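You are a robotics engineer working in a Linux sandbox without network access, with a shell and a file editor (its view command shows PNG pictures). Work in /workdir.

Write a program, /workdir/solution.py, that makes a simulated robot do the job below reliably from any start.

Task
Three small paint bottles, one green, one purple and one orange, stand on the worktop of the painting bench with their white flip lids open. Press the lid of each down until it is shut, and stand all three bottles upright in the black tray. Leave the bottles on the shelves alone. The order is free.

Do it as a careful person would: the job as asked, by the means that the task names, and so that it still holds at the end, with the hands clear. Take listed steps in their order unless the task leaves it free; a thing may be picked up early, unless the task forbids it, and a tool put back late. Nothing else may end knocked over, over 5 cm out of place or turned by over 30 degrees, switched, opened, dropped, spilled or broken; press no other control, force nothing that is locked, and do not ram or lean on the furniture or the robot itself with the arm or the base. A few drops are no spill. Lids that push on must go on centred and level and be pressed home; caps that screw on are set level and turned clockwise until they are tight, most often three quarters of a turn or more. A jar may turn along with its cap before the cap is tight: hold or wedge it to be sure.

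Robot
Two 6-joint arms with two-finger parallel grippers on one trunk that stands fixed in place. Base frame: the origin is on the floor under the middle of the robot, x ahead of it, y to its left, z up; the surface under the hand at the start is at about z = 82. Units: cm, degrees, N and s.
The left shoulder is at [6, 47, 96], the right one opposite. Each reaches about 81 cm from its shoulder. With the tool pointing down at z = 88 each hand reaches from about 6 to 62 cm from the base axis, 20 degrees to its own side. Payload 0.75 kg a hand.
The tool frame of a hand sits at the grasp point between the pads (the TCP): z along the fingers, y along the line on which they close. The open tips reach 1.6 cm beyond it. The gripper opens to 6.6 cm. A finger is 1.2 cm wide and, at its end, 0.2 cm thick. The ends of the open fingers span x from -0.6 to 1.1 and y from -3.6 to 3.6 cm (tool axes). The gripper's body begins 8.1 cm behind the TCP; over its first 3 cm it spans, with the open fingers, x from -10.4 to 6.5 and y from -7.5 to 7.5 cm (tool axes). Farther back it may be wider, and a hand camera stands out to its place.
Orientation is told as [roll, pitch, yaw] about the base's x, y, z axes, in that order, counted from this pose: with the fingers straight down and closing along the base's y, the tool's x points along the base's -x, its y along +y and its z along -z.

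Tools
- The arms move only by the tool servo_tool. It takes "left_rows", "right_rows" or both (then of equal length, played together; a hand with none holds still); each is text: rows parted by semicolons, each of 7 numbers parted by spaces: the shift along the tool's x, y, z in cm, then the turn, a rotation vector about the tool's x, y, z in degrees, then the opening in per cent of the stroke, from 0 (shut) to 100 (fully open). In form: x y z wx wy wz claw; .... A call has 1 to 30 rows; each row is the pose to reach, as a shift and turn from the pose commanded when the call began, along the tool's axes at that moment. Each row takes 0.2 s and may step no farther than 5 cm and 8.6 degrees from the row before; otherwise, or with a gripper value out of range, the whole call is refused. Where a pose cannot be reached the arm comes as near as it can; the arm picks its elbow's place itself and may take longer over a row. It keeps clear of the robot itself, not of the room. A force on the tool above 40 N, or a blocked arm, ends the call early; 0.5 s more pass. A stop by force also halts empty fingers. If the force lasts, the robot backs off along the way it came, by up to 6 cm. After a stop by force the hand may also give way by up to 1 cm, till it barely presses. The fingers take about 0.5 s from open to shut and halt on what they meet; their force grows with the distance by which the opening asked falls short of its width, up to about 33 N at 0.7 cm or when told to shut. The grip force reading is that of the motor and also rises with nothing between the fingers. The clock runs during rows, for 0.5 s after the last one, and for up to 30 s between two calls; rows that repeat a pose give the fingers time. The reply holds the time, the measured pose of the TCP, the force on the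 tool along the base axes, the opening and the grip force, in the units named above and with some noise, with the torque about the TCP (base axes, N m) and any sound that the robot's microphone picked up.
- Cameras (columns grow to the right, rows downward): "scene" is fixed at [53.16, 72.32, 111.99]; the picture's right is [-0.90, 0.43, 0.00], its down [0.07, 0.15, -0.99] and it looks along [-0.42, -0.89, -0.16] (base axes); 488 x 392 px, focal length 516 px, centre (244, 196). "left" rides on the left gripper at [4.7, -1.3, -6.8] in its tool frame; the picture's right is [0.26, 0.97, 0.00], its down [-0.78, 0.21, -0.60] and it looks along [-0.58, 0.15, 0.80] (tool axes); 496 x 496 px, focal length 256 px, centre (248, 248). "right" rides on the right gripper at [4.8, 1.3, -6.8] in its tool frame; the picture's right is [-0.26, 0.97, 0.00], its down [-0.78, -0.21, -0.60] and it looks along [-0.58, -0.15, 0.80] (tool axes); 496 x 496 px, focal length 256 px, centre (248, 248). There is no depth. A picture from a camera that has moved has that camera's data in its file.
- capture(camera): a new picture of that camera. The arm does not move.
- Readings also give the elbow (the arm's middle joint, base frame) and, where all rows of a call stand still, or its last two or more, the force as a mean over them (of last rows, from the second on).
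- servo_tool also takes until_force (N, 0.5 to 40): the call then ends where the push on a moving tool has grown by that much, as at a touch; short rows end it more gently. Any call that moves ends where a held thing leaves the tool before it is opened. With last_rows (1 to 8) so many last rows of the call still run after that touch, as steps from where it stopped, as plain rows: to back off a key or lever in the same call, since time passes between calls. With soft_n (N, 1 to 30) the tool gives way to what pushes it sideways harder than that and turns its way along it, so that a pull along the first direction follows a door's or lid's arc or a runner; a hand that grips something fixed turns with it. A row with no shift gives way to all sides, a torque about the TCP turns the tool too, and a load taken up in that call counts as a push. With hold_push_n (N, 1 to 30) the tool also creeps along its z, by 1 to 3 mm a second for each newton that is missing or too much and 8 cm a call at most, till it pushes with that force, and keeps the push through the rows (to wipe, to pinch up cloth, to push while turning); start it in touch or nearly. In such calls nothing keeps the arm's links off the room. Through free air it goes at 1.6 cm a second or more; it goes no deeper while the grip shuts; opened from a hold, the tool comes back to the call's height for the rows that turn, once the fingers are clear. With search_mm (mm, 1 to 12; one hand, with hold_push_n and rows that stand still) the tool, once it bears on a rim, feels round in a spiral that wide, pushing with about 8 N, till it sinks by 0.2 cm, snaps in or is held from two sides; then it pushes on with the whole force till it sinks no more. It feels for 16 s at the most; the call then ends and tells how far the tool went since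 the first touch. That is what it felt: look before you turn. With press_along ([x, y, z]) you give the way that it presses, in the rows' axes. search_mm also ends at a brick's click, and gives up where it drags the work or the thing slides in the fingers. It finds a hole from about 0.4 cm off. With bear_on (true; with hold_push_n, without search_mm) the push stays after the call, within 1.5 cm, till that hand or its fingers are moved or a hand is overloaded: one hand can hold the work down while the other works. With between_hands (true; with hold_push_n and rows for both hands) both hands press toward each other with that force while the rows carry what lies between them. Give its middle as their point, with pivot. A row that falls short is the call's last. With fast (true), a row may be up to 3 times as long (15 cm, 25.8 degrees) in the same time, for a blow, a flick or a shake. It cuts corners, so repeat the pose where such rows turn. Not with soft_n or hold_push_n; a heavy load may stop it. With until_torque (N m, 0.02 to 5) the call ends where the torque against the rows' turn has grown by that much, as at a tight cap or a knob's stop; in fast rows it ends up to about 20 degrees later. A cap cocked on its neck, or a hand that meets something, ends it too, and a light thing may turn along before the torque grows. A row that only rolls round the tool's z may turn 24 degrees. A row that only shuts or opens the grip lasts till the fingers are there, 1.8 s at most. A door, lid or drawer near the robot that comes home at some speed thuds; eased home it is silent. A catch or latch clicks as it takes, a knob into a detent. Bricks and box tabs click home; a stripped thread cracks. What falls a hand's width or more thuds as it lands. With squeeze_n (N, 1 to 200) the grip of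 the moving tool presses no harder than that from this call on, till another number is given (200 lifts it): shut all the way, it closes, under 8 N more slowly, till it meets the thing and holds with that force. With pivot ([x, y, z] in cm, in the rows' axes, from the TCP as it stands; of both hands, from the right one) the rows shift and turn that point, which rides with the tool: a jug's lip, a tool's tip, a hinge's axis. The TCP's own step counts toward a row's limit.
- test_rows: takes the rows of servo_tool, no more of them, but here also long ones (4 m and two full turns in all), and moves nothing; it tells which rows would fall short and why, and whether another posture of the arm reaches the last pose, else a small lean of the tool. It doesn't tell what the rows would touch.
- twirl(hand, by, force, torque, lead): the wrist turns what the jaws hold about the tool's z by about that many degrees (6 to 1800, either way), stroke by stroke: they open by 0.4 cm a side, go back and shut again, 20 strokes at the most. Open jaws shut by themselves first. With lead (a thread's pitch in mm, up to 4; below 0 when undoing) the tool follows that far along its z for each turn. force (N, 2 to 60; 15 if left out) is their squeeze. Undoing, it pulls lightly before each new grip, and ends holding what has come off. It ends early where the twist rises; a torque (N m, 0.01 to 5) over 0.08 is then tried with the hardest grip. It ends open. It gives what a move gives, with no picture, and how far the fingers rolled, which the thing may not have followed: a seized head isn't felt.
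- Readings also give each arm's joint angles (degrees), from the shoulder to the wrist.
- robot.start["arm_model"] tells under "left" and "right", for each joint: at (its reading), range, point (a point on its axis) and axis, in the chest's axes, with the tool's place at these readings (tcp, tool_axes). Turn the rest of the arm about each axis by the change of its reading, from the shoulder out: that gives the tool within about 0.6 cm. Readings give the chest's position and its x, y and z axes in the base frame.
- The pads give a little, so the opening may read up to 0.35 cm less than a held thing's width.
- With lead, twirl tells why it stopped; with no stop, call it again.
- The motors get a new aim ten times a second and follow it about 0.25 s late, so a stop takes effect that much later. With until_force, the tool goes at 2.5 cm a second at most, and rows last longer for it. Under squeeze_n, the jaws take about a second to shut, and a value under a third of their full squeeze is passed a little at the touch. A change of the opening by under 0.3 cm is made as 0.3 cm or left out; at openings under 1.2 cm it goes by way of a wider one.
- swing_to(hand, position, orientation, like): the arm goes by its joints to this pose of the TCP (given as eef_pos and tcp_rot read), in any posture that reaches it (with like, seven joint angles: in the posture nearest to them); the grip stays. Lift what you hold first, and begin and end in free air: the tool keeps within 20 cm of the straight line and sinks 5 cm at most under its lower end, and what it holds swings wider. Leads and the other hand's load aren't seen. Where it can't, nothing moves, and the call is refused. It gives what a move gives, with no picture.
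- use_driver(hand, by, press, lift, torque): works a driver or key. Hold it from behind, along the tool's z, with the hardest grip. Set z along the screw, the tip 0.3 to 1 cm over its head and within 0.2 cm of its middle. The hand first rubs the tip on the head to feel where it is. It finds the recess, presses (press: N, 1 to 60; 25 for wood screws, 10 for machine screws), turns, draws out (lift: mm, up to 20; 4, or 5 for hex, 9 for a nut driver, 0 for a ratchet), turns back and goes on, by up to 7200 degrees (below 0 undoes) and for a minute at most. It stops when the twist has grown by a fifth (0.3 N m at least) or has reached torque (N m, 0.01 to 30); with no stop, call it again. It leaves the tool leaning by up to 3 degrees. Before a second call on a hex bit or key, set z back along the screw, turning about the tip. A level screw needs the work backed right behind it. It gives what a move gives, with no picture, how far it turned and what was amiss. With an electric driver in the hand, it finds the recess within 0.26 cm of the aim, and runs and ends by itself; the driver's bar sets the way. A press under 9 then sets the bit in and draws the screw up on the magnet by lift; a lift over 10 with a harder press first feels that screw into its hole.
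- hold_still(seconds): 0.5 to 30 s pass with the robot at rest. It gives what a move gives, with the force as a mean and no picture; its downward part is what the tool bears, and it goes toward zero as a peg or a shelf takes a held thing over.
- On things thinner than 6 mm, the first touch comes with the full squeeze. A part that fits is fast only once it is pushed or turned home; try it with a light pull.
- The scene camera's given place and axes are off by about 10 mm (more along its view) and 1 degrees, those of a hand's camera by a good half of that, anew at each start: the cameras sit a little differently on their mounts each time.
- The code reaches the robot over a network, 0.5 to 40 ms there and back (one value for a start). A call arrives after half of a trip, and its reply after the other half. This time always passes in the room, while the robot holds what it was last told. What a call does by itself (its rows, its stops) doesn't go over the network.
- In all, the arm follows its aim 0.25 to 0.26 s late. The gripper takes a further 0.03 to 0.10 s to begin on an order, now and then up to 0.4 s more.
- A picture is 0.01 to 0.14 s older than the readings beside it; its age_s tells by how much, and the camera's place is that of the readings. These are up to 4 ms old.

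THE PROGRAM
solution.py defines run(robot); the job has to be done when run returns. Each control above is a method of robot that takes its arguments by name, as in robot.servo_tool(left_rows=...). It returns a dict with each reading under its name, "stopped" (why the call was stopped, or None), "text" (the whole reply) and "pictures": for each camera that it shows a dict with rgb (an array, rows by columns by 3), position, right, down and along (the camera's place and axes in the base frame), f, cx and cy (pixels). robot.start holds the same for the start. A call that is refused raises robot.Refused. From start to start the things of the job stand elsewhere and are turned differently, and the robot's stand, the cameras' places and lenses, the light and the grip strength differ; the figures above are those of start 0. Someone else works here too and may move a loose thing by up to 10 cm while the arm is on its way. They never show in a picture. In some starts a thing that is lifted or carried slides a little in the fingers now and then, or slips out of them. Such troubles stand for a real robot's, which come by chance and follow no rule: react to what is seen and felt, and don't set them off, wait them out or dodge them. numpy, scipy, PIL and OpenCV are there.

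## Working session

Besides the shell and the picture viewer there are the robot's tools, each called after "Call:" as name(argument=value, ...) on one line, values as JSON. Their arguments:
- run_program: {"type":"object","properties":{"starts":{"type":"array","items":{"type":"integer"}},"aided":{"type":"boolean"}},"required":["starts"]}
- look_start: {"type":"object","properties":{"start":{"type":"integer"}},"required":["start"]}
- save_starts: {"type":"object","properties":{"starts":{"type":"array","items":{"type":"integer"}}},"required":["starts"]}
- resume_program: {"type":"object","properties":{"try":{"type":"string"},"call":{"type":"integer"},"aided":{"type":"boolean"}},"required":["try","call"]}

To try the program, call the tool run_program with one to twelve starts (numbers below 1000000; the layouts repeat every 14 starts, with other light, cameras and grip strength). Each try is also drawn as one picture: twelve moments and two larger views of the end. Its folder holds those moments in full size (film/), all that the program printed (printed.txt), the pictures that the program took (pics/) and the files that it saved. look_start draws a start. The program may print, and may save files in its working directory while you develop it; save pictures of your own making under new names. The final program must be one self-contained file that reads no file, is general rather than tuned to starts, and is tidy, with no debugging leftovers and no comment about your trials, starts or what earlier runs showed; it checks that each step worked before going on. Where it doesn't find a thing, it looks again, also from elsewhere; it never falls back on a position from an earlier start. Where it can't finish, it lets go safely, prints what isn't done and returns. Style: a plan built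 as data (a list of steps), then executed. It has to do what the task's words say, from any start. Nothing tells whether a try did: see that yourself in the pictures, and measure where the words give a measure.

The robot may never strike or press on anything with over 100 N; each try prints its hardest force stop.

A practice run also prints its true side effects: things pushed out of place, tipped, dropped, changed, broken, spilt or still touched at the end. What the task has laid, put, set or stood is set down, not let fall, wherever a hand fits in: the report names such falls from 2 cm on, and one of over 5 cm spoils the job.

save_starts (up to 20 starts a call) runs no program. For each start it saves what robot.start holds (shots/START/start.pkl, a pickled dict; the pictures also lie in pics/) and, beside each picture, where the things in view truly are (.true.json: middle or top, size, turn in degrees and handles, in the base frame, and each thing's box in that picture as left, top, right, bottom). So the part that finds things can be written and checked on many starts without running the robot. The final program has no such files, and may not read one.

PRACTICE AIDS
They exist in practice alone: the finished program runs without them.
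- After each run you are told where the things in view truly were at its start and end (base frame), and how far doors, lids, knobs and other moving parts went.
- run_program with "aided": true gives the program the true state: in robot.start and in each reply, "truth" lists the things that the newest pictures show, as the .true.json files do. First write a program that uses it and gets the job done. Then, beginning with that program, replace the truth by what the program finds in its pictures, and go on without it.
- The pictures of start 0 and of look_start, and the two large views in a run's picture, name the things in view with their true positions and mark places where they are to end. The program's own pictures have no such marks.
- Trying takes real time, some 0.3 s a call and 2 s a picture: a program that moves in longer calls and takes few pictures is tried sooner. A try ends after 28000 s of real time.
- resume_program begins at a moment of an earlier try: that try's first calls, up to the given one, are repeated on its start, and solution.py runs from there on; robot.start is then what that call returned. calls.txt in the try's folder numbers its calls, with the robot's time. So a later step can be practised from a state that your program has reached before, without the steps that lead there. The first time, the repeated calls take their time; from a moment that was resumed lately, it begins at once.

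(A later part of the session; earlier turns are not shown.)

Call:
run_program(starts=[219,220,221,222,223,224,225,226,227,228,229,230])

```text
start 219: the program ran to its end; ended at 393 s after 223 calls; force stops 0; side effects: none; picture: runs/035_start219/film.png
truly, at the start (base frame, cm): flip lid middle [35.6, 24.2, 92.4], turned to 100.0 degrees (shut 0.0, open 150.0); settled paint bottle middle [33.7, 23.9, 86.5], turned -82.0 degrees; block tray top [35.9, -6.1, 82.4], turned -118.0 degrees; flip lid middle [32.7, -35.2, 92.4], turned to 100.0 degrees (shut 0.0, open 150.0); settled paint bottle middle [34.5, -36.0, 86.5], turned 66.0 degrees; flip lid middle [41.6, 21.0, 92.4], turned to 100.0 degrees (shut 0.0, open 150.0); settled paint bottle middle [43.2, 22.1, 86.5], turned 125.0 degrees; soil block tray middle [35.9, -6.1, 83.2], turned -118.0 degrees; medium clay pot middle [59.5, -16.0, 87.3], turned 148.0 degrees; wide paint brush middle [53.8, 3.7, 83.1], turned 0.0 degrees; wide paint brush middle [56.5, 3.5, 83.1], turned 0.0 degrees; wide paint brush middle [59.2, 3.3, 83.1], turned 0.0 degrees; ceramic brush rest middle [58.0, 4.5, 82.3], turned -90.0 degrees; banded clay pot middle [61.0, -30.0, 87.3], turned -91.0 degrees; wide paint brush middle [61.9, 3.1, 83.1], turned 0.0 degrees; blue paint jar middle [57.0, 20.0, 84.6], turned -90.0 degrees
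truly, at the end (base frame, cm): flip lid middle [36.2, 0.8, 92.0], turned to -0.0 degrees (shut 0.0, open 150.0); settled paint bottle middle [36.3, 0.7, 86.9], turned -99.0 degrees; block tray top [35.9, -6.1, 82.4], turned -118.0 degrees; flip lid middle [30.9, -10.8, 92.0], turned to -0.0 degrees (shut 0.0, open 150.0); settled paint bottle middle [30.9, -10.8, 86.9], turned 100.0 degrees; flip lid middle [38.0, -8.2, 92.0], turned to -0.0 degrees (shut 0.0, open 150.0); settled paint bottle middle [38.0, -8.1, 86.9], turned -17.0 degrees; river pebble middle [57.0, -41.9, 83.1], turned 104.0 degrees; copper plant tag middle [55.5, -52.0, 82.1], turned -84.0 degrees; red paint jar middle [57.0, 35.0, 84.6], turned -90.0 degrees; copper plant tag middle [55.5, -61.0, 82.1], turned -88.0 degrees; banded clay pot middle [61.0, -30.0, 87.3], turned -91.0 degrees; yellow paint jar middle [57.0, 27.5, 84.6], turned -90.0 degrees; tags and pebbles drawer middle [43.4, -45.3, 69.7], slid to 0.0 (shut 0.0, open 33.0)
truly, parts that move: flip lid turns from 0 (shut) to 150 (open) degrees: 100 at the start, 100 to 100 on the way, 100 at the end; flip lid turns from 0 (shut) to 150 (open) degrees: 100 at the start, 72.4 to 100.1 on the way, 72.5 at the end; flip lid turns from 0 (shut) to 150 (open) degrees: 100 at the start, 100 to 100 on the way, 100 at the end; tags and pebbles drawer slides from 0 (shut) to 330 (open) mm: 0 at the start, 0 to 0 on the way, 0 at the end; banding wheel speed dial turns from 0 (shut) to 140 (open) degrees: 0 at the start, 0 to 0 on the way, 0 at the end; markers drawer slides from 0 (shut) to 330 (open) mm: 0 at the start, 0 to 0 on the way, 0 at the end; flip lid turns from 0 (shut) to 150 (open) degrees: 100.3 at the start, 100.3 to 100.3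 on the way, 100.3 at the end; flip lid turns from 0 (shut) to 150 (open) degrees: 71.1 at the start, -0 to 71.1 on the way, -0 at the end

start 220: the program ran to its end; ended at 380 s after 214 calls; force stops 0; side effects: none; picture: runs/035_start220/film.png
truly, at the start (base frame, cm): flip lid middle [38.3, 34.4, 92.4], turned to 100.0 degrees (shut 0.0, open 150.0); settled paint bottle middle [36.7, 33.3, 86.5], turned -56.0 degrees; block tray top [38.2, 1.1, 82.4], turned 76.0 degrees; flip lid middle [32.1, -32.1, 92.4], turned to 100.0 degrees (shut 0.0, open 150.0); settled paint bottle middle [33.0, -30.4, 86.5], turned 152.0 degrees; flip lid middle [32.6, 25.1, 92.4], turned to 100.0 degrees (shut 0.0, open 150.0); settled paint bottle middle [30.8, 25.8, 86.5], turned -110.0 degrees; soil block tray middle [38.2, 1.1, 83.2], turned 76.0 degrees; wide paint brush middle [53.8, 8.7, 83.1], turned 0.0 degrees; wide paint brush middle [56.5, 8.5, 83.1], turned 0.0 degrees; medium clay pot middle [59.5, -11.0, 87.3], turned 147.0 degrees; ceramic brush rest middle [58.0, 9.5, 82.3], turned -90.0 degrees; wide paint brush middle [59.2, 8.3, 83.1], turned 0.0 degrees; blue paint jar middle [57.0, 25.0, 84.6], turned -90.0 degrees; yellow paint jar middle [57.0, 32.5, 84.6], turned -90.0 degrees; wide paint brush middle [61.9, 8.1, 83.1], turned 0.0 degrees
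truly, at the end (base frame, cm): flip lid middle [42.6, 6.6, 92.0], turned to -0.0 degrees (shut 0.0, open 150.0); settled paint bottle middle [42.6, 6.6, 86.9], turned -78.0 degrees; block tray top [38.2, 1.1, 82.4], turned 76.0 degrees; flip lid middle [39.5, -6.1, 92.0], turned to -0.0 degrees (shut 0.0, open 150.0); settled paint bottle middle [39.5, -6.1, 86.9], turned -173.0 degrees; flip lid middle [35.6, 1.6, 92.0], turned to -0.0 degrees (shut 0.0, open 150.0); settled paint bottle middle [35.7, 1.6, 86.9], turned -125.0 degrees; copper plant tag middle [55.5, -47.0, 82.1], turned -84.0 degrees; river pebble middle [57.0, -36.9, 83.1], turned 104.0 degrees; yellow paint jar middle [57.0, 32.5, 84.6], turned -90.0 degrees; copper plant tag middle [55.5, -56.0, 82.1], turned -88.0 degrees; blue paint jar middle [57.0, 25.0, 84.6], turned -90.0 degrees; tags and pebbles drawer middle [43.4, -40.3, 69.7], slid to 0.0 (shut 0.0, open 33.0); banded clay pot middle [61.0, -25.0, 87.3], turned -91.0 degrees; painted pebble middle [57.0, -68.1, 83.1], turned 131.0 degrees
truly, parts that move: flip lid turns from 0 (shut) to 150 (open) degrees: 100 at the start, -0 to 100 on the way, -0 at the end; flip lid turns from 0 (shut) to 150 (open) degrees: 100 at the start, 72.8 to 100 on the way, 72.8 at the end; flip lid turns from 0 (shut) to 150 (open) degrees: 100 at the start, 100 to 100 on the way, 100 at the end; tags and pebbles drawer slides from 0 (shut) to 330 (open) mm: 0 at the start, 0 to 0 on the way, 0 at the end; markers drawer slides from 0 (shut) to 330 (open) mm: 0 at the start, 0 to 0 on the way, 0 at the end; flip lid turns from 0 (shut) to 150 (open) degrees: 100 at the start, 100 to 100 on the way, 100 at the end; flip lid turns from 0 (shut) to 150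 (open) degrees: 70.7 at the start, 70.5 to 70.7 on the way, 70.5 at the end; flip lid turns from 0 (shut) to 150 (open) degrees: 71.1 at the start, -0 to 71.1 on the way, -0 at the end

start 221: the program ran to its end; ended at 399 s after 236 calls; force stops 0; side effects: none; picture: runs/035_start221/film.png
truly, at the start (base frame, cm): flip lid middle [47.7, 16.7, 92.4], turned to 100.0 degrees (shut 0.0, open 150.0); settled paint bottle middle [49.1, 15.4, 86.5], turned 45.0 degrees; block tray top [37.7, -1.7, 82.4], turned -97.0 degrees; flip lid middle [44.9, -19.7, 92.4], turned to 100.0 degrees (shut 0.0, open 150.0); settled paint bottle middle [43.1, -19.2, 86.5], turned -106.0 degrees; flip lid middle [33.6, 17.2, 92.4], turned to 100.0 degrees (shut 0.0, open 150.0); settled paint bottle middle [32.0, 16.1, 86.5], turned -54.0 degrees; soil block tray middle [37.7, -1.7, 83.2], turned -97.0 degrees; wooden name board middle [57.5, 74.0, 82.4], turned -87.0 degrees; brushes drawer middle [43.4, 65.3, 69.7], slid to 0.0 (shut 0.0, open 33.0); wide paint brush middle [53.8, 3.7, 83.1], turned 0.0 degrees; small clay saucer middle [59.5, 89.0, 83.1], turned 173.0 degrees; medium clay pot middle [59.5, -16.0, 87.3], turned 147.0 degrees; wide paint brush middle [56.5, 3.5, 83.1], turned 0.0 degrees; wide paint brush middle [59.2, 3.3, 83.1], turned 0.0 degrees; ceramic brush rest middle [58.0, 4.5, 82.3], turned -90.0 degrees
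truly, at the end (base frame, cm): flip lid middle [35.6, -0.8, 92.0], turned to -0.0 degrees (shut 0.0, open 150.0); settled paint bottle middle [35.6, -0.8, 86.9], turned 20.0 degrees; block tray top [37.7, -1.7, 82.4], turned -97.0 degrees; flip lid middle [37.0, -8.1, 92.0], turned to -0.0 degrees (shut 0.0, open 150.0); settled paint bottle middle [37.1, -8.1, 86.9], turned -88.0 degrees; flip lid middle [41.6, 4.7, 92.0], turned to -0.0 degrees (shut 0.0, open 150.0); settled paint bottle middle [41.6, 4.7, 86.9], turned -55.0 degrees; river pebble middle [57.0, -41.9, 83.1], turned 104.0 degrees; copper plant tag middle [55.5, -52.0, 82.1], turned -84.0 degrees; red paint jar middle [57.0, 35.0, 84.6], turned -90.0 degrees; copper plant tag middle [55.5, -61.0, 82.1], turned -88.0 degrees; yellow paint jar middle [57.0, 27.5, 84.6], turned -90.0 degrees; banded clay pot middle [61.0, -30.0, 87.3], turned -91.0 degrees; tags and pebbles drawer middle [43.4, -45.3, 69.7], slid to 0.0 (shut 0.0, open 33.0); blue paint jar middle [57.0, 20.0, 84.6], turned -90.0 degrees
truly, parts that move: flip lid turns from 0 (shut) to 150 (open) degrees: 100 at the start, 100 to 100 on the way, 100 at the end; flip lid turns from 0 (shut) to 150 (open) degrees: 100 at the start, 99.9 to 100 on the way, 99.9 at the end; flip lid turns from 0 (shut) to 150 (open) degrees: 100 at the start, 100 to 100 on the way, 100 at the end; brushes drawer slides from 0 (shut) to 330 (open) mm: 0 at the start, 0 to 0 on the way, 0 at the end; tags and pebbles drawer slides from 0 (shut) to 330 (open) mm: 0 at the start, 0 to 0 on the way, 0 at the end; dryer switch turns from 0 (shut) to 44 (open) degrees: -0 at the start, -0 to -0 on the way, -0 at the end; flip lid turns from 0 (shut) to 150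 (open) degrees: 72.1 at the start, 72.1 to 72.1 on the way, 72.1 at the end; flip lid turns from 0 (shut) to 150 (open) degrees: 72 at the start, 72 to 72 on the way, 72 at the end

start 222: the program ran to its end; ended at 394 s after 225 calls; force stops 0; side effects: none; picture: runs/035_start222/film.png
truly, at the start (base frame, cm): flip lid middle [39.0, 16.6, 92.4], turned to 100.0 degrees (shut 0.0, open 150.0); settled paint bottle middle [38.8, 14.7, 86.5], turned -6.0 degrees; block tray top [34.5, -10.1, 82.4], turned -53.0 degrees; flip lid middle [39.9, -30.5, 92.4], turned to 100.0 degrees (shut 0.0, open 150.0); settled paint bottle middle [38.9, -32.1, 86.5], turned -32.0 degrees; flip lid middle [39.5, 22.8, 92.4], turned to 100.0 degrees (shut 0.0, open 150.0); settled paint bottle middle [37.7, 22.1, 86.5], turned -69.0 degrees; soil block tray middle [34.5, -10.1, 83.2], turned -53.0 degrees; medium clay pot middle [59.5, -16.0, 87.3], turned 147.0 degrees; wide paint brush middle [53.8, 3.7, 83.1], turned 0.0 degrees; blue paint jar middle [57.0, 20.0, 84.6], turned -90.0 degrees; wide paint brush middle [56.5, 3.5, 83.1], turned 0.0 degrees; yellow paint jar middle [57.0, 27.5, 84.6], turned -90.0 degrees; ceramic brush rest middle [58.0, 4.5, 82.3], turned -90.0 degrees; wide paint brush middle [59.2, 3.3, 83.1], turned 0.0 degrees; banded clay pot middle [61.0, -30.0, 87.3], turned -91.0 degrees
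truly, at the end (base frame, cm): flip lid middle [34.9, -5.5, 92.0], turned to -0.0 degrees (shut 0.0, open 150.0); settled paint bottle middle [35.0, -5.5, 86.9], turned -130.0 degrees; block tray top [34.5, -10.1, 82.4], turned -53.0 degrees; flip lid middle [38.2, -15.2, 92.0], turned to -0.0 degrees (shut 0.0, open 150.0); settled paint bottle middle [38.2, -15.1, 86.9], turned -10.0 degrees; flip lid middle [28.9, -6.5, 92.0], turned to -0.0 degrees (shut 0.0, open 150.0); settled paint bottle middle [28.9, -6.5, 86.9], turned -53.0 degrees; river pebble middle [57.0, -41.9, 83.1], turned 104.0 degrees; copper plant tag middle [55.5, -52.0, 82.1], turned -84.0 degrees; red paint jar middle [57.0, 35.0, 84.6], turned -90.0 degrees; copper plant tag middle [55.5, -61.0, 82.1], turned -88.0 degrees; yellow paint jar middle [57.0, 27.5, 84.6], turned -90.0 degrees; banded clay pot middle [61.0, -30.0, 87.3], turned -91.0 degrees; tags and pebbles drawer middle [43.4, -45.3, 69.7], slid to 0.0 (shut 0.0, open 33.0); soil block tray middle [34.5, -10.1, 83.2], turned -53.0 degrees; blue paint jar middle [57.0, 20.0, 84.6], turned -90.0 degrees
truly, parts that move: flip lid turns from 0 (shut) to 150 (open) degrees: 100 at the start, 100 to 100 on the way, 100 at the end; flip lid turns from 0 (shut) to 150 (open) degrees: 100 at the start, 100 to 100 on the way, 100 at the end; flip lid turns from 0 (shut) to 150 (open) degrees: 100 at the start, 100 to 100 on the way, 100 at the end; tags and pebbles drawer slides from 0 (shut) to 330 (open) mm: 0 at the start, 0 to 0 on the way, 0 at the end; dryer switch turns from 0 (shut) to 44 (open) degrees: -0 at the start, -0 to -0 on the way, -0 at the end; flip lid turns from 0 (shut) to 150 (open) degrees: 100 at the start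, 100 to 100 on the way, 100 at the end; flip lid turns from 0 (shut) to 150 (open) degrees: 70.8 at the start, 70.8 to 70.9 on the way, 70.9 at the end; flip lid turns from 0 (shut) to 150 (open) degrees: 70.9 at the start, 70.9 to 70.9 on the way, 70.9 at the end

start 223: the program ran to its end; ended at 388 s after 223 calls; force stops 0; side effects: none; picture: runs/035_start223/film.png
truly, at the start (base frame, cm): flip lid middle [49.9, 13.8, 92.4], turned to 100.0 degrees (shut 0.0, open 150.0); settled paint bottle middle [49.4, 15.6, 86.5], turned -164.0 degrees; block tray top [30.6, -5.8, 82.4], turned 87.0 degrees; flip lid middle [33.6, -19.8, 92.4], turned to 100.0 degrees (shut 0.0, open 150.0); settled paint bottle middle [31.8, -20.4, 86.5], turned -73.0 degrees; flip lid middle [29.5, 30.8, 92.4], turned to 100.0 degrees (shut 0.0, open 150.0); settled paint bottle middle [29.8, 28.9, 86.5], turned 9.0 degrees; soil block tray middle [30.6, -5.8, 83.2], turned 87.0 degrees; wide paint brush middle [53.8, 3.7, 83.1], turned 0.0 degrees; wide paint brush middle [56.5, 3.5, 83.1], turned 0.0 degrees; medium clay pot middle [59.5, -16.0, 87.3], turned 148.0 degrees; blue paint jar middle [57.0, 20.0, 84.6], turned -90.0 degrees; ceramic brush rest middle [58.0, 4.5, 82.3], turned -90.0 degrees; wide paint brush middle [59.2, 3.3, 83.1], turned 0.0 degrees; yellow paint jar middle [57.0, 27.5, 84.6], turned -90.0 degrees; wide paint brush middle [61.9, 3.1, 83.1], turned 0.0 degrees
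truly, at the end (base frame, cm): flip lid middle [27.7, -4.8, 92.0], turned to -0.0 degrees (shut 0.0, open 150.0); settled paint bottle middle [27.7, -4.8, 86.9], turned 164.0 degrees; block tray top [30.6, -5.8, 82.4], turned 87.0 degrees; flip lid middle [33.2, -12.3, 92.0], turned to -0.0 degrees (shut 0.0, open 150.0); settled paint bottle middle [33.2, -12.3, 86.9], turned -105.0 degrees; flip lid middle [33.7, 0.7, 92.0], turned to -0.0 degrees (shut 0.0, open 150.0); settled paint bottle middle [33.7, 0.7, 86.9], turned -45.0 degrees; river pebble middle [57.0, -41.9, 83.1], turned 104.0 degrees; copper plant tag middle [55.5, -52.0, 82.1], turned -84.0 degrees; red paint jar middle [57.0, 35.0, 84.6], turned -90.0 degrees; copper plant tag middle [55.5, -61.0, 82.1], turned -88.0 degrees; banded clay pot middle [61.0, -30.0, 87.3], turned -91.0 degrees; yellow paint jar middle [57.0, 27.5, 84.6], turned -90.0 degrees; tags and pebbles drawer middle [43.4, -45.3, 69.7], slid to 0.0 (shut 0.0, open 33.0)
truly, parts that move: flip lid turns from 0 (shut) to 150 (open) degrees: 100 at the start, 100 to 100 on the way, 100 at the end; flip lid turns from 0 (shut) to 150 (open) degrees: 100 at the start, 100 to 100 on the way, 100 at the end; flip lid turns from 0 (shut) to 150 (open) degrees: 100 at the start, 100 to 100 on the way, 100 at the end; markers drawer slides from 0 (shut) to 330 (open) mm: 0 at the start, 0 to 0 on the way, 0 at the end; tags and pebbles drawer slides from 0 (shut) to 330 (open) mm: 0 at the start, 0 to 0 on the way, 0 at the end; dryer switch turns from 0 (shut) to 44 (open) degrees: -0 at the start, -0 to -0 on the way, -0 at the end; flip lid turns from 0 (shut) to 150 (open) degrees: 100.9 at the start, 100.9 to 100.9 on the way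, 100.9 at the end; flip lid turns from 0 (shut) to 150 (open) degrees: 72.5 at the start, 41.5 to 72.5 on the way, 41.5 at the end

start 224: the program ran to its end; ended at 393 s after 220 calls; force stops 0; side effects: none; picture: runs/035_start224/film.png
truly, at the start (base frame, cm): flip lid middle [39.6, 12.5, 92.4], turned to 100.0 degrees (shut 0.0, open 150.0); settled paint bottle middle [38.3, 13.9, 86.5], turned -138.0 degrees; block tray top [37.9, -8.9, 82.4], turned -90.0 degrees; flip lid middle [36.9, -31.5, 92.4], turned to 100.0 degrees (shut 0.0, open 150.0); settled paint bottle middle [36.9, -33.4, 86.5], turned 1.0 degrees; flip lid middle [34.3, 27.5, 92.4], turned to 100.0 degrees (shut 0.0, open 150.0); settled paint bottle middle [32.4, 27.7, 86.5], turned -96.0 degrees; soil block tray middle [37.9, -8.9, 83.2], turned -90.0 degrees; blue paint jar middle [57.0, 20.0, 84.6], turned -90.0 degrees; yellow paint jar middle [57.0, 27.5, 84.6], turned -90.0 degrees; medium clay pot middle [59.5, -16.0, 87.3], turned 148.0 degrees; wide paint brush middle [53.8, 3.7, 83.1], turned 0.0 degrees; red paint jar middle [57.0, 35.0, 84.6], turned -90.0 degrees; wide paint brush middle [56.5, 3.5, 83.1], turned 0.0 degrees; ceramic brush rest middle [58.0, 4.5, 82.3], turned -90.0 degrees; wide paint brush middle [59.2, 3.3, 83.1], turned 0.0 degrees
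truly, at the end (base frame, cm): flip lid middle [41.1, -6.9, 92.0], turned to -0.0 degrees (shut 0.0, open 150.0); settled paint bottle middle [41.1, -6.9, 86.9], turned -176.0 degrees; block tray top [37.9, -8.9, 82.4], turned -90.0 degrees; flip lid middle [38.3, -15.5, 92.0], turned to -0.0 degrees (shut 0.0, open 150.0); settled paint bottle middle [38.3, -15.5, 86.9], turned 24.0 degrees; flip lid middle [35.4, -2.3, 92.0], turned to -0.0 degrees (shut 0.0, open 150.0); settled paint bottle middle [35.5, -2.3, 86.9], turned -105.0 degrees; river pebble middle [57.0, -41.9, 83.1], turned 104.0 degrees; red paint jar middle [57.0, 35.0, 84.6], turned -90.0 degrees; copper plant tag middle [55.5, -52.0, 82.1], turned -84.0 degrees; yellow paint jar middle [57.0, 27.5, 84.6], turned -90.0 degrees; copper plant tag middle [55.5, -61.0, 82.1], turned -88.0 degrees; banded clay pot middle [61.0, -30.0, 87.3], turned -91.0 degrees; tags and pebbles drawer middle [43.4, -45.3, 69.7], slid to 0.0 (shut 0.0, open 33.0); blue paint jar middle [57.0, 20.0, 84.6], turned -90.0 degrees
truly, parts that move: flip lid turns from 0 (shut) to 150 (open) degrees: 100 at the start, 100 to 100 on the way, 100 at the end; flip lid turns from 0 (shut) to 150 (open) degrees: 100 at the start, -0 to 101.2 on the way, -0 at the end; flip lid turns from 0 (shut) to 150 (open) degrees: 100 at the start, -0 to 100 on the way, -0 at the end; tags and pebbles drawer slides from 0 (shut) to 330 (open) mm: 0 at the start, 0 to 0 on the way, 0 at the end; markers drawer slides from 0 (shut) to 330 (open) mm: 0 at the start, 0 to 0 on the way, 0 at the end; flip lid turns from 0 (shut) to 150 (open) degrees: 100 at the start, 100 to 100 on the way, 100 at the end; flip lid turns from 0 (shut) to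 150 (open) degrees: 72 at the start, 72 to 72 on the way, 72 at the end; flip lid turns from 0 (shut) to 150 (open) degrees: 71.6 at the start, -0 to 71.6 on the way, -0 at the end

start 225: the program ran to its end; ended at 384 s after 216 calls; force stops 0; side effects: none; picture: runs/035_start225/film.png
truly, at the start (base frame, cm): flip lid middle [50.7, 32.6, 92.4], turned to 100.0 degrees (shut 0.0, open 150.0); settled paint bottle middle [49.9, 34.4, 86.5], turned -156.0 degrees; block tray top [35.3, 0.4, 82.4], turned 93.0 degrees; flip lid middle [36.1, -13.9, 92.4], turned to 100.0 degrees (shut 0.0, open 150.0); settled paint bottle middle [34.6, -15.1, 86.5], turned -51.0 degrees; flip lid middle [36.8, 32.9, 92.4], turned to 100.0 degrees (shut 0.0, open 150.0); settled paint bottle middle [37.9, 34.5, 86.5], turned 144.0 degrees; soil block tray middle [35.3, 0.4, 83.2], turned 93.0 degrees; wide paint brush middle [53.8, 8.7, 83.1], turned 0.0 degrees; wide paint brush middle [56.5, 8.5, 83.1], turned 0.0 degrees; medium clay pot middle [59.5, -11.0, 87.3], turned 148.0 degrees; ceramic brush rest middle [58.0, 9.5, 82.3], turned -90.0 degrees; wide paint brush middle [59.2, 8.3, 83.1], turned 0.0 degrees; wide paint brush middle [61.9, 8.1, 83.1], turned 0.0 degrees; markers drawer middle [43.4, 15.0, 69.7], slid to 0.0 (shut 0.0, open 33.0); yellow paint jar middle [57.0, 32.5, 84.6], turned -90.0 degrees
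truly, at the end (base frame, cm): flip lid middle [37.9, 7.0, 92.0], turned to -0.0 degrees (shut 0.0, open 150.0); settled paint bottle middle [37.9, 7.0, 86.9], turned 169.0 degrees; block tray top [35.3, 0.4, 82.4], turned 93.0 degrees; flip lid middle [38.4, -5.7, 92.0], turned to -0.0 degrees (shut 0.0, open 150.0); settled paint bottle middle [38.4, -5.7, 86.9], turned -60.0 degrees; flip lid middle [32.8, -0.1, 92.0], turned to -0.0 degrees (shut 0.0, open 150.0); settled paint bottle middle [32.8, -0.1, 86.9], turned 106.0 degrees; copper plant tag middle [55.5, -47.0, 82.1], turned -84.0 degrees; river pebble middle [57.0, -36.9, 83.1], turned 104.0 degrees; copper plant tag middle [55.5, -56.0, 82.1], turned -88.0 degrees; yellow paint jar middle [57.0, 32.5, 84.6], turned -90.0 degrees; blue paint jar middle [57.0, 25.0, 84.6], turned -90.0 degrees; tags and pebbles drawer middle [43.4, -40.3, 69.7], slid to 0.0 (shut 0.0, open 33.0); banded clay pot middle [61.0, -25.0, 87.3], turned -91.0 degrees; painted pebble middle [57.1, -68.1, 83.1], turned 131.0 degrees
truly, parts that move: flip lid turns from 0 (shut) to 150 (open) degrees: 100 at the start, -0 to 100 on the way, -0 at the end; flip lid turns from 0 (shut) to 150 (open) degrees: 100 at the start, 100 to 100 on the way, 100 at the end; flip lid turns from 0 (shut) to 150 (open) degrees: 100 at the start, -0 to 100 on the way, -0 at the end; markers drawer slides from 0 (shut) to 330 (open) mm: 0 at the start, 0 to 0 on the way, 0 at the end; tags and pebbles drawer slides from 0 (shut) to 330 (open) mm: 0 at the start, 0 to 0 on the way, 0 at the end; dryer switch turns from 0 (shut) to 44 (open) degrees: -0 at the start, -0 to -0 on the way, -0 at the end; flip lid turns from 0 (shut) to 150 (open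) degrees: 100 at the start, 100 to 100 on the way, 100 at the end; flip lid turns from 0 (shut) to 150 (open) degrees: 72.7 at the start, 72.7 to 72.7 on the way, 72.7 at the end

start 226: the program ran to its end; ended at 398 s after 223 calls; force stops 0; side effects: none; picture: runs/035_start226/film.png
truly, at the start (base frame, cm): flip lid middle [44.5, 26.8, 92.4], turned to 100.0 degrees (shut 0.0, open 150.0); settled paint bottle middle [44.3, 24.9, 86.5], turned -7.0 degrees; block tray top [37.7, -4.1, 82.4], turned 96.0 degrees; flip lid middle [45.1, -39.8, 92.4], turned to 100.0 degrees (shut 0.0, open 150.0); settled paint bottle middle [43.8, -41.2, 86.5], turned -41.0 degrees; flip lid middle [35.9, 14.6, 92.4], turned to 100.0 degrees (shut 0.0, open 150.0); settled paint bottle middle [35.7, 12.7, 86.5], turned -6.0 degrees; soil block tray middle [37.7, -4.1, 83.2], turned 96.0 degrees; wide paint brush middle [53.8, 3.7, 83.1], turned 0.0 degrees; medium clay pot middle [59.5, -16.0, 87.3], turned 147.0 degrees; wide paint brush middle [56.5, 3.5, 83.1], turned 0.0 degrees; blue paint jar middle [57.0, 20.0, 84.6], turned -90.0 degrees; ceramic brush rest middle [58.0, 4.5, 82.3], turned -90.0 degrees; wide paint brush middle [59.2, 3.3, 83.1], turned 0.0 degrees; yellow paint jar middle [57.0, 27.5, 84.6], turned -90.0 degrees; markers drawer middle [43.4, 10.0, 69.7], slid to 0.0 (shut 0.0, open 33.0)
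truly, at the end (base frame, cm): flip lid middle [34.7, 2.7, 92.0], turned to -0.0 degrees (shut 0.0, open 150.0); settled paint bottle middle [34.8, 2.7, 86.9], turned -37.0 degrees; block tray top [37.7, -4.1, 82.4], turned 96.0 degrees; flip lid middle [38.6, -10.7, 92.0], turned to -0.0 degrees (shut 0.0, open 150.0); settled paint bottle middle [38.6, -10.6, 86.9], turned -5.0 degrees; flip lid middle [40.6, -2.5, 92.0], turned to -0.0 degrees (shut 0.0, open 150.0); settled paint bottle middle [40.6, -2.4, 86.9], turned -16.0 degrees; river pebble middle [57.0, -41.9, 83.1], turned 104.0 degrees; copper plant tag middle [55.5, -52.0, 82.1], turned -84.0 degrees; copper plant tag middle [55.5, -61.0, 82.1], turned -88.0 degrees; banded clay pot middle [61.0, -30.0, 87.3], turned -91.0 degrees; yellow paint jar middle [57.0, 27.5, 84.6], turned -90.0 degrees; tags and pebbles drawer middle [43.4, -45.3, 69.7], slid to 0.0 (shut 0.0, open 33.0); blue paint jar middle [57.0, 20.0, 84.6], turned -90.0 degrees
truly, parts that move: flip lid turns from 0 (shut) to 150 (open) degrees: 100 at the start, 100 to 100 on the way, 100 at the end; flip lid turns from 0 (shut) to 150 (open) degrees: 100 at the start, 100 to 100 on the way, 100 at the end; flip lid turns from 0 (shut) to 150 (open) degrees: 100 at the start, 100 to 100 on the way, 100 at the end; markers drawer slides from 0 (shut) to 330 (open) mm: 0 at the start, 0 to 0 on the way, 0 at the end; tags and pebbles drawer slides from 0 (shut) to 330 (open) mm: 0 at the start, 0 to 0 on the way, 0 at the end; flip lid turns from 0 (shut) to 150 (open) degrees: 100 at the start, 100 to 100 on the way, 100 at the end; flip lid turns from 0 (shut) to 150 (open) degrees: 72.9 at the start, 72.9 to 72.9 on the way, 72.9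 at the end; flip lid turns from 0 (shut) to 150 (open) degrees: 73 at the start, 72.9 to 73 on the way, 72.9 at the end

start 227: the program ran to its end; ended at 439 s after 264 calls; force stops 0; side effects: none; picture: runs/035_start227/film.png
truly, at the start (base frame, cm): flip lid middle [43.1, 7.0, 92.4], turned to 100.0 degrees (shut 0.0, open 150.0); settled paint bottle middle [44.2, 8.6, 86.5], turned 145.0 degrees; block tray top [37.7, -12.5, 82.4], turned 67.0 degrees; flip lid middle [50.9, -33.1, 92.4], turned to 100.0 degrees (shut 0.0, open 150.0); settled paint bottle middle [49.2, -34.0, 86.5], turned -61.0 degrees; flip lid middle [36.0, 26.1, 92.4], turned to 100.0 degrees (shut 0.0, open 150.0); settled paint bottle middle [35.0, 27.7, 86.5], turned -148.0 degrees; soil block tray middle [37.7, -12.5, 83.2], turned 67.0 degrees; medium clay pot middle [59.5, -16.0, 87.3], turned 148.0 degrees; wide paint brush middle [53.8, 3.7, 83.1], turned 0.0 degrees; banded clay pot middle [61.0, -30.0, 87.3], turned -91.0 degrees; wide paint brush middle [56.5, 3.5, 83.1], turned 0.0 degrees; wide paint brush middle [59.2, 3.3, 83.1], turned 0.0 degrees; ceramic brush rest middle [58.0, 4.5, 82.3], turned -90.0 degrees; blue paint jar middle [57.0, 20.0, 84.6], turned -90.0 degrees; wide paint brush middle [61.9, 3.1, 83.1], turned 0.0 degrees
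truly, at the end (base frame, cm): flip lid middle [40.4, -12.9, 92.0], turned to -0.0 degrees (shut 0.0, open 150.0); settled paint bottle middle [40.4, -12.9, 86.9], turned 143.0 degrees; block tray top [37.7, -12.5, 82.4], turned 67.0 degrees; flip lid middle [32.2, -17.1, 92.0], turned to -0.0 degrees (shut 0.0, open 150.0); settled paint bottle middle [32.2, -17.1, 86.9], turned -70.0 degrees; flip lid middle [38.1, -5.0, 92.0], turned to -0.0 degrees (shut 0.0, open 150.0); settled paint bottle middle [38.1, -5.0, 86.9], turned -107.0 degrees; copper plant tag middle [55.5, -52.0, 82.1], turned -84.0 degrees; river pebble middle [57.0, -41.9, 83.1], turned 104.0 degrees; copper plant tag middle [55.5, -61.0, 82.1], turned -88.0 degrees; yellow paint jar middle [57.0, 27.5, 84.6], turned -90.0 degrees; banded clay pot middle [61.0, -30.0, 87.3], turned -91.0 degrees; tags and pebbles drawer middle [43.4, -45.3, 69.7], slid to 0.0 (shut 0.0, open 33.0); soil block tray middle [37.7, -12.5, 83.2], turned 67.0 degrees; blue paint jar middle [57.0, 20.0, 84.6], turned -90.0 degrees
truly, parts that move: flip lid turns from 0 (shut) to 150 (open) degrees: 100 at the start, 100 to 100 on the way, 100 at the end; flip lid turns from 0 (shut) to 150 (open) degrees: 100 at the start, 100 to 100 on the way, 100 at the end; flip lid turns from 0 (shut) to 150 (open) degrees: 100 at the start, -0 to 100 on the way, -0 at the end; tags and pebbles drawer slides from 0 (shut) to 330 (open) mm: 0 at the start, 0 to 0 on the way, 0 at the end; dryer switch turns from 0 (shut) to 44 (open) degrees: -0 at the start, -0 to -0 on the way, -0 at the end; banding wheel speed dial turns from 0 (shut) to 140 (open) degrees: 0 at the start, 0 to 0 on the way, 0 at the end; markers drawer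 slides from 0 (shut) to 330 (open) mm: 0 at the start, 0 to 0 on the way, 0 at the end; flip lid turns from 0 (shut) to 150 (open) degrees: 100 at the start, 100 to 100 on the way, 100 at the end

start 228: the program ran to its end; ended at 409 s after 234 calls; force stops 0; side effects: none; picture: runs/035_start228/film.png
truly, at the start (base frame, cm): flip lid middle [42.8, 7.9, 92.4], turned to 100.0 degrees (shut 0.0, open 150.0); settled paint bottle middle [43.3, 6.0, 86.5], turned 16.0 degrees; block tray top [35.8, -14.9, 82.4], turned -117.0 degrees; flip lid middle [50.1, -41.9, 92.4], turned to 100.0 degrees (shut 0.0, open 150.0); settled paint bottle middle [49.9, -40.0, 86.5], turned -173.0 degrees; flip lid middle [37.4, 15.4, 92.4], turned to 100.0 degrees (shut 0.0, open 150.0); settled paint bottle middle [36.9, 13.5, 86.5], turned -14.0 degrees; soil block tray middle [35.8, -14.9, 83.2], turned -117.0 degrees; medium clay pot middle [59.5, -21.0, 87.3], turned 148.0 degrees; banded clay pot middle [61.0, -35.0, 87.3], turned -91.0 degrees; wide paint brush middle [53.8, -1.3, 83.1], turned 0.0 degrees; wide paint brush middle [56.5, -1.5, 83.1], turned 0.0 degrees; blue paint jar middle [57.0, 15.0, 84.6], turned -90.0 degrees; wide paint brush middle [59.2, -1.7, 83.1], turned 0.0 degrees; ceramic brush rest middle [58.0, -0.5, 82.3], turned -90.0 degrees; markers drawer middle [43.4, 5.0, 69.7], slid to 0.0 (shut 0.0, open 33.0)
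truly, at the end (base frame, cm): flip lid middle [38.1, -14.7, 92.0], turned to -0.0 degrees (shut 0.0, open 150.0); settled paint bottle middle [38.1, -14.7, 86.9], turned 21.0 degrees; block tray top [35.8, -14.9, 82.4], turned -117.0 degrees; flip lid middle [30.1, -19.0, 92.0], turned to -0.0 degrees (shut 0.0, open 150.0); settled paint bottle middle [30.1, -19.1, 86.9], turned 169.0 degrees; flip lid middle [36.3, -7.8, 92.0], turned to -0.0 degrees (shut 0.0, open 150.0); settled paint bottle middle [36.3, -7.8, 86.9], turned -26.0 degrees; river pebble middle [57.0, -46.9, 83.1], turned 104.0 degrees; copper plant tag middle [55.5, -57.0, 82.1], turned -84.0 degrees; banded clay pot middle [61.0, -35.0, 87.3], turned -91.0 degrees; red paint jar middle [57.0, 30.0, 84.6], turned -90.0 degrees; soil block tray middle [35.8, -14.9, 83.2], turned -117.0 degrees; tags and pebbles drawer middle [43.4, -50.3, 69.7], slid to 0.0 (shut 0.0, open 33.0); copper plant tag middle [55.5, -66.0, 82.1], turned -88.0 degrees; yellow paint jar middle [57.0, 22.5, 84.6], turned -90.0 degrees; medium clay pot middle [59.5, -21.0, 87.3], turned 148.0 degrees
truly, parts that move: flip lid turns from 0 (shut) to 150 (open) degrees: 100 at the start, 100 to 100 on the way, 100 at the end; flip lid turns from 0 (shut) to 150 (open) degrees: 100 at the start, 100 to 100 on the way, 100 at the end; flip lid turns from 0 (shut) to 150 (open) degrees: 100 at the start, 72.6 to 100 on the way, 72.8 at the end; markers drawer slides from 0 (shut) to 330 (open) mm: 0 at the start, 0 to 0 on the way, 0 at the end; brushes drawer slides from 0 (shut) to 330 (open) mm: 0 at the start, 0 to 0 on the way, 0 at the end; tags and pebbles drawer slides from 0 (shut) to 330 (open) mm: 0 at the start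, 0 to 0 on the way, 0 at the end; dryer switch turns from 0 (shut) to 44 (open) degrees: -0 at the start, -0 to -0 on the way, -0 at the end; banding wheel speed dial turns from 0 (shut) to 140 (open) degrees: 0 at the start, 0 to 0 on the way, 0 at the end

start 229: the program ran to its end; ended at 426 s after 248 calls; force stops 0; side effects: none; picture: runs/035_start229/film.png
truly, at the start (base frame, cm): flip lid middle [46.4, 36.2, 92.4], turned to 100.0 degrees (shut 0.0, open 150.0); settled paint bottle middle [46.8, 34.3, 86.5], turned 11.0 degrees; block tray top [36.0, -5.4, 82.4], turned 58.0 degrees; flip lid middle [29.3, -25.0, 92.4], turned to 100.0 degrees (shut 0.0, open 150.0); settled paint bottle middle [31.0, -24.1, 86.5], turned 117.0 degrees; flip lid middle [46.1, 21.1, 92.4], turned to 100.0 degrees (shut 0.0, open 150.0); settled paint bottle middle [44.9, 22.6, 86.5], turned -140.0 degrees; soil block tray middle [36.0, -5.4, 83.2], turned 58.0 degrees; blue paint jar middle [57.0, 25.0, 84.6], turned -90.0 degrees; yellow paint jar middle [57.0, 32.5, 84.6], turned -90.0 degrees; medium clay pot middle [59.5, -11.0, 87.3], turned 147.0 degrees; wide paint brush middle [53.8, 8.7, 83.1], turned 0.0 degrees; red paint jar middle [57.0, 40.0, 84.6], turned -90.0 degrees; wide paint brush middle [56.5, 8.5, 83.1], turned 0.0 degrees; ceramic brush rest middle [58.0, 9.5, 82.3], turned -90.0 degrees; wide paint brush middle [59.2, 8.3, 83.1], turned 0.0 degrees
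truly, at the end (base frame, cm): flip lid middle [41.3, -1.2, 92.0], turned to -0.0 degrees (shut 0.0, open 150.0); settled paint bottle middle [41.3, -1.1, 86.9], turned -13.0 degrees; block tray top [36.0, -5.4, 82.4], turned 58.0 degrees; flip lid middle [34.6, -12.0, 92.0], turned to -0.0 degrees (shut 0.0, open 150.0); settled paint bottle middle [34.5, -12.1, 86.9], turned 125.0 degrees; flip lid middle [33.4, -3.7, 92.0], turned to -0.0 degrees (shut 0.0, open 150.0); settled paint bottle middle [33.4, -3.8, 86.9], turned -168.0 degrees; red paint jar middle [57.0, 40.0, 84.6], turned -90.0 degrees; copper plant tag middle [55.5, -47.0, 82.1], turned -84.0 degrees; yellow paint jar middle [57.0, 32.5, 84.6], turned -90.0 degrees; river pebble middle [57.0, -36.9, 83.1], turned 104.0 degrees; copper plant tag middle [55.5, -56.0, 82.1], turned -88.0 degrees; blue paint jar middle [57.0, 25.0, 84.6], turned -90.0 degrees; tags and pebbles drawer middle [43.4, -40.3, 69.7], slid to 0.0 (shut 0.0, open 33.0); banded clay pot middle [61.0, -25.0, 87.3], turned -91.0 degrees; painted pebble middle [57.0, -68.1, 83.1], turned 131.0 degrees
truly, parts that move: flip lid turns from 0 (shut) to 150 (open) degrees: 100 at the start, 73.4 to 100 on the way, 73.4 at the end; flip lid turns from 0 (shut) to 150 (open) degrees: 100 at the start, 100 to 100 on the way, 100 at the end; flip lid turns from 0 (shut) to 150 (open) degrees: 100 at the start, 100 to 100 on the way, 100 at the end; tags and pebbles drawer slides from 0 (shut) to 330 (open) mm: 0 at the start, 0 to 0 on the way, 0 at the end; dryer switch turns from 0 (shut) to 44 (open) degrees: -0 at the start, -0 to -0 on the way, -0 at the end; flip lid turns from 0 (shut) to 150 (open) degrees: 99.9 at the start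, 99.9 to 99.9 on the way, 99.9 at the end; flip lid turns from 0 (shut) to 150 (open) degrees: 72.1 at the start, 71.7 to 72.1 on the way, 71.7 at the end; flip lid turns from 0 (shut) to 150 (open) degrees: 71.8 at the start, 71.8 to 71.8 on the way, 71.8 at the end
put_in_tray: the green bottle has slid in the fingers

start 230: the program ran to its end; ended at 398 s after 229 calls; force stops 0; side effects: none; picture: runs/035_start230/film.png
truly, at the start (base frame, cm): flip lid middle [36.4, 24.4, 92.4], turned to 100.0 degrees (shut 0.0, open 150.0); settled paint bottle middle [36.4, 26.3, 86.5], turned 179.0 degrees; block tray top [37.5, -12.1, 82.4], turned 85.0 degrees; flip lid middle [45.4, -40.1, 92.4], turned to 100.0 degrees (shut 0.0, open 150.0); settled paint bottle middle [47.3, -39.8, 86.5], turned 100.0 degrees; flip lid middle [31.1, 5.3, 92.4], turned to 100.0 degrees (shut 0.0, open 150.0); settled paint bottle middle [29.4, 4.5, 86.5], turned -64.0 degrees; soil block tray middle [37.5, -12.1, 83.2], turned 85.0 degrees; wide paint brush middle [53.8, 3.7, 83.1], turned 0.0 degrees; wide paint brush middle [56.5, 3.5, 83.1], turned 0.0 degrees; blue paint jar middle [57.0, 20.0, 84.6], turned -90.0 degrees; ceramic brush rest middle [58.0, 4.5, 82.3], turned -90.0 degrees; medium clay pot middle [59.5, -16.0, 87.3], turned 148.0 degrees; wide paint brush middle [59.2, 3.3, 83.1], turned 0.0 degrees; yellow paint jar middle [57.0, 27.5, 84.6], turned -90.0 degrees; wide paint brush middle [61.9, 3.1, 83.1], turned 0.0 degrees
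truly, at the end (base frame, cm): flip lid middle [35.4, -5.7, 92.0], turned to -0.0 degrees (shut 0.0, open 150.0); settled paint bottle middle [35.4, -5.7, 86.9], turned 154.0 degrees; block tray top [37.5, -12.1, 82.4], turned 85.0 degrees; flip lid middle [34.2, -18.0, 92.0], turned to -0.0 degrees (shut 0.0, open 150.0); settled paint bottle middle [34.2, -18.1, 86.9], turned -167.0 degrees; flip lid middle [40.5, -12.3, 92.0], turned to -0.0 degrees (shut 0.0, open 150.0); settled paint bottle middle [40.5, -12.3, 86.9], turned -87.0 degrees; river pebble middle [57.0, -41.9, 83.1], turned 104.0 degrees; copper plant tag middle [55.5, -52.0, 82.1], turned -84.0 degrees; red paint jar middle [57.0, 35.0, 84.6], turned -90.0 degrees; copper plant tag middle [55.5, -61.0, 82.1], turned -88.0 degrees; yellow paint jar middle [57.0, 27.5, 84.6], turned -90.0 degrees; banded clay pot middle [61.0, -30.0, 87.3], turned -91.0 degrees; tags and pebbles drawer middle [43.4, -45.3, 69.7], slid to 0.0 (shut 0.0, open 33.0); soil block tray middle [37.5, -12.1, 83.2], turned 85.0 degrees; blue paint jar middle [57.0, 20.0, 84.6], turned -90.0 degrees
truly, parts that move: flip lid turns from 0 (shut) to 150 (open) degrees: 100 at the start, 100 to 100 on the way, 100 at the end; flip lid turns from 0 (shut) to 150 (open) degrees: 100 at the start, 73 to 100 on the way, 73 at the end; flip lid turns from 0 (shut) to 150 (open) degrees: 100 at the start, 100 to 100 on the way, 100 at the end; tags and pebbles drawer slides from 0 (shut) to 330 (open) mm: 0 at the start, 0 to 0 on the way, 0 at the end; markers drawer slides from 0 (shut) to 330 (open) mm: 0 at the start, 0 to 0 on the way, 0 at the end; flip lid turns from 0 (shut) to 150 (open) degrees: 100.3 at the start, 100.3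 to 100.3 on the way, 100.3 at the end; flip lid turns from 0 (shut) to 150 (open) degrees: 74.2 at the start, 74.2 to 74.2 on the way, 74.2 at the end; flip lid turns from 0 (shut) to 150 (open) degrees: 74.3 at the start, 74.3 to 74.3 on the way, 74.3 at the end
```

```bash
cd /workdir/runs; ls 035_start229 035_start229/film | head -40; python3 - <<'E'
from PIL import Image, ImageDraw
import glob
ims=[]
for s in range(219,231):
    f=sorted(glob.glob(f'/workdir/runs/035_start{s}/pics/*.png'))[-1]
    im=Image.open(f).convert('RGB').crop((70,0,430,360)); ImageDraw.Draw(im).text((4,4),str(s),fill=(255,0,0)); ims.append(im)
M=Image.new('RGB',(360*4,360*3))
for k,im in enumerate(ims): M.paste(im,(360*(k%4),360*(k//4)))
M.save('/workdir/view/a.png')
E
cd /workdir; awk 'length>120' solution.py | wc -l; grep -n 'open(\|pickle\|truth\|import ' solution.py; grep -n '#' solution.py | grep -v -- '-----' | cut -c1-160; cat runs/035_start*/printed.txt
```

```text
035_start229:
calls.txt
film
film.png
pics
printed.txt
solution.py

035_start229/film:
00_0s.png
01_25s.png
02_45s.png
03_66s.png
04_95s.png
05_123s.png
06_147s.png
07_186s.png
08_236s.png
09_301s.png
10_352s.png
11_426s.png
0
8:import collections
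9:import copy
10:import itertools
11:import math
13:import cv2
14:import numpy as np
15:from scipy.spatial.transform import Rotation
20:TIP = 1.6                       # the fingertips lie this far beyond the TCP
251:WOOD = np.array([170.0, 128.0, 88.0])               # pictures are balanced so that the worktop reads this
316:        vivid = np.clip(0.5 + hues(worktop).sum(), 0.7, 1.05)       # a greyish worktop means a washed-out picture
339:                depth = hues(browns).sum(axis=1)        # under a warm light, grey is a weak brown too
437:BENCH_X, BENCH_Y = (20.0, 63.0), (-62.0, 62.0)      # where things are looked for
440:GRASP_DEPTH = 3.2               # a bottle is carried this far under its cap's top
441:BODY_GRIP = 2.75                # fingers wider apart than this hold the body, not the cap
516:# A pose found in a picture: how well its areas and its edges match, and the share of its head's outline that was found.
641:    SLIPS_BY_BODY = (-1.0, 0, 0, 0, 0), (2.0, 0.9, 45, 4, 20)       # the middle and the reach of each kind of slip
643:    SHADING = 0.4                   # brightness counts less than colour: it changes as the bottle turns
770:TRAVEL_HEIGHT = 96.5            # a travelling hand stays above this, clear of all that stands on the bench
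1057:LID_SURPRISE = 20.0             # a lid seen this far from where it was expected calls for a new plan
1058:LONGEST_STROKE = 33.0           # over a wider turn the hand strays from its reading enough to lift the bottle
1060:CARRY_LIFT = 4.3                # of a carried bottle over the worktop: just over the tray's rim
1061:FREE_STAGE, RIM_STAGE = 14.0, 2.5       # how far a bottle is carried between two checks
1101:        self.shunned = []           # poses in which something went wrong
1124:            stretch = ramp(q[2], 62.0, 30.0)        # a straight elbow turns its friction into a large force reading
1311:FAILURES, ROUNDS = 10, 24       # a bottle is given up after so many failed steps, the job after so many plans
1376:            push = (0.1 + 0.4 * share) * UP         # keeps the bottle on its foot
1490:        elif not unmoved and self.failures[colour] < 2:         # after that, the dark floor at the spot has to do
1524:        if hand.width < BODY_GRIP:          # the light falls on it anew now, so the width tells more than a picture
1650:            except Exception as trouble:        # whatever went wrong, the hands are made safe and the plan is made anew
put_in_tray: the green bottle has slid in the fingers
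```

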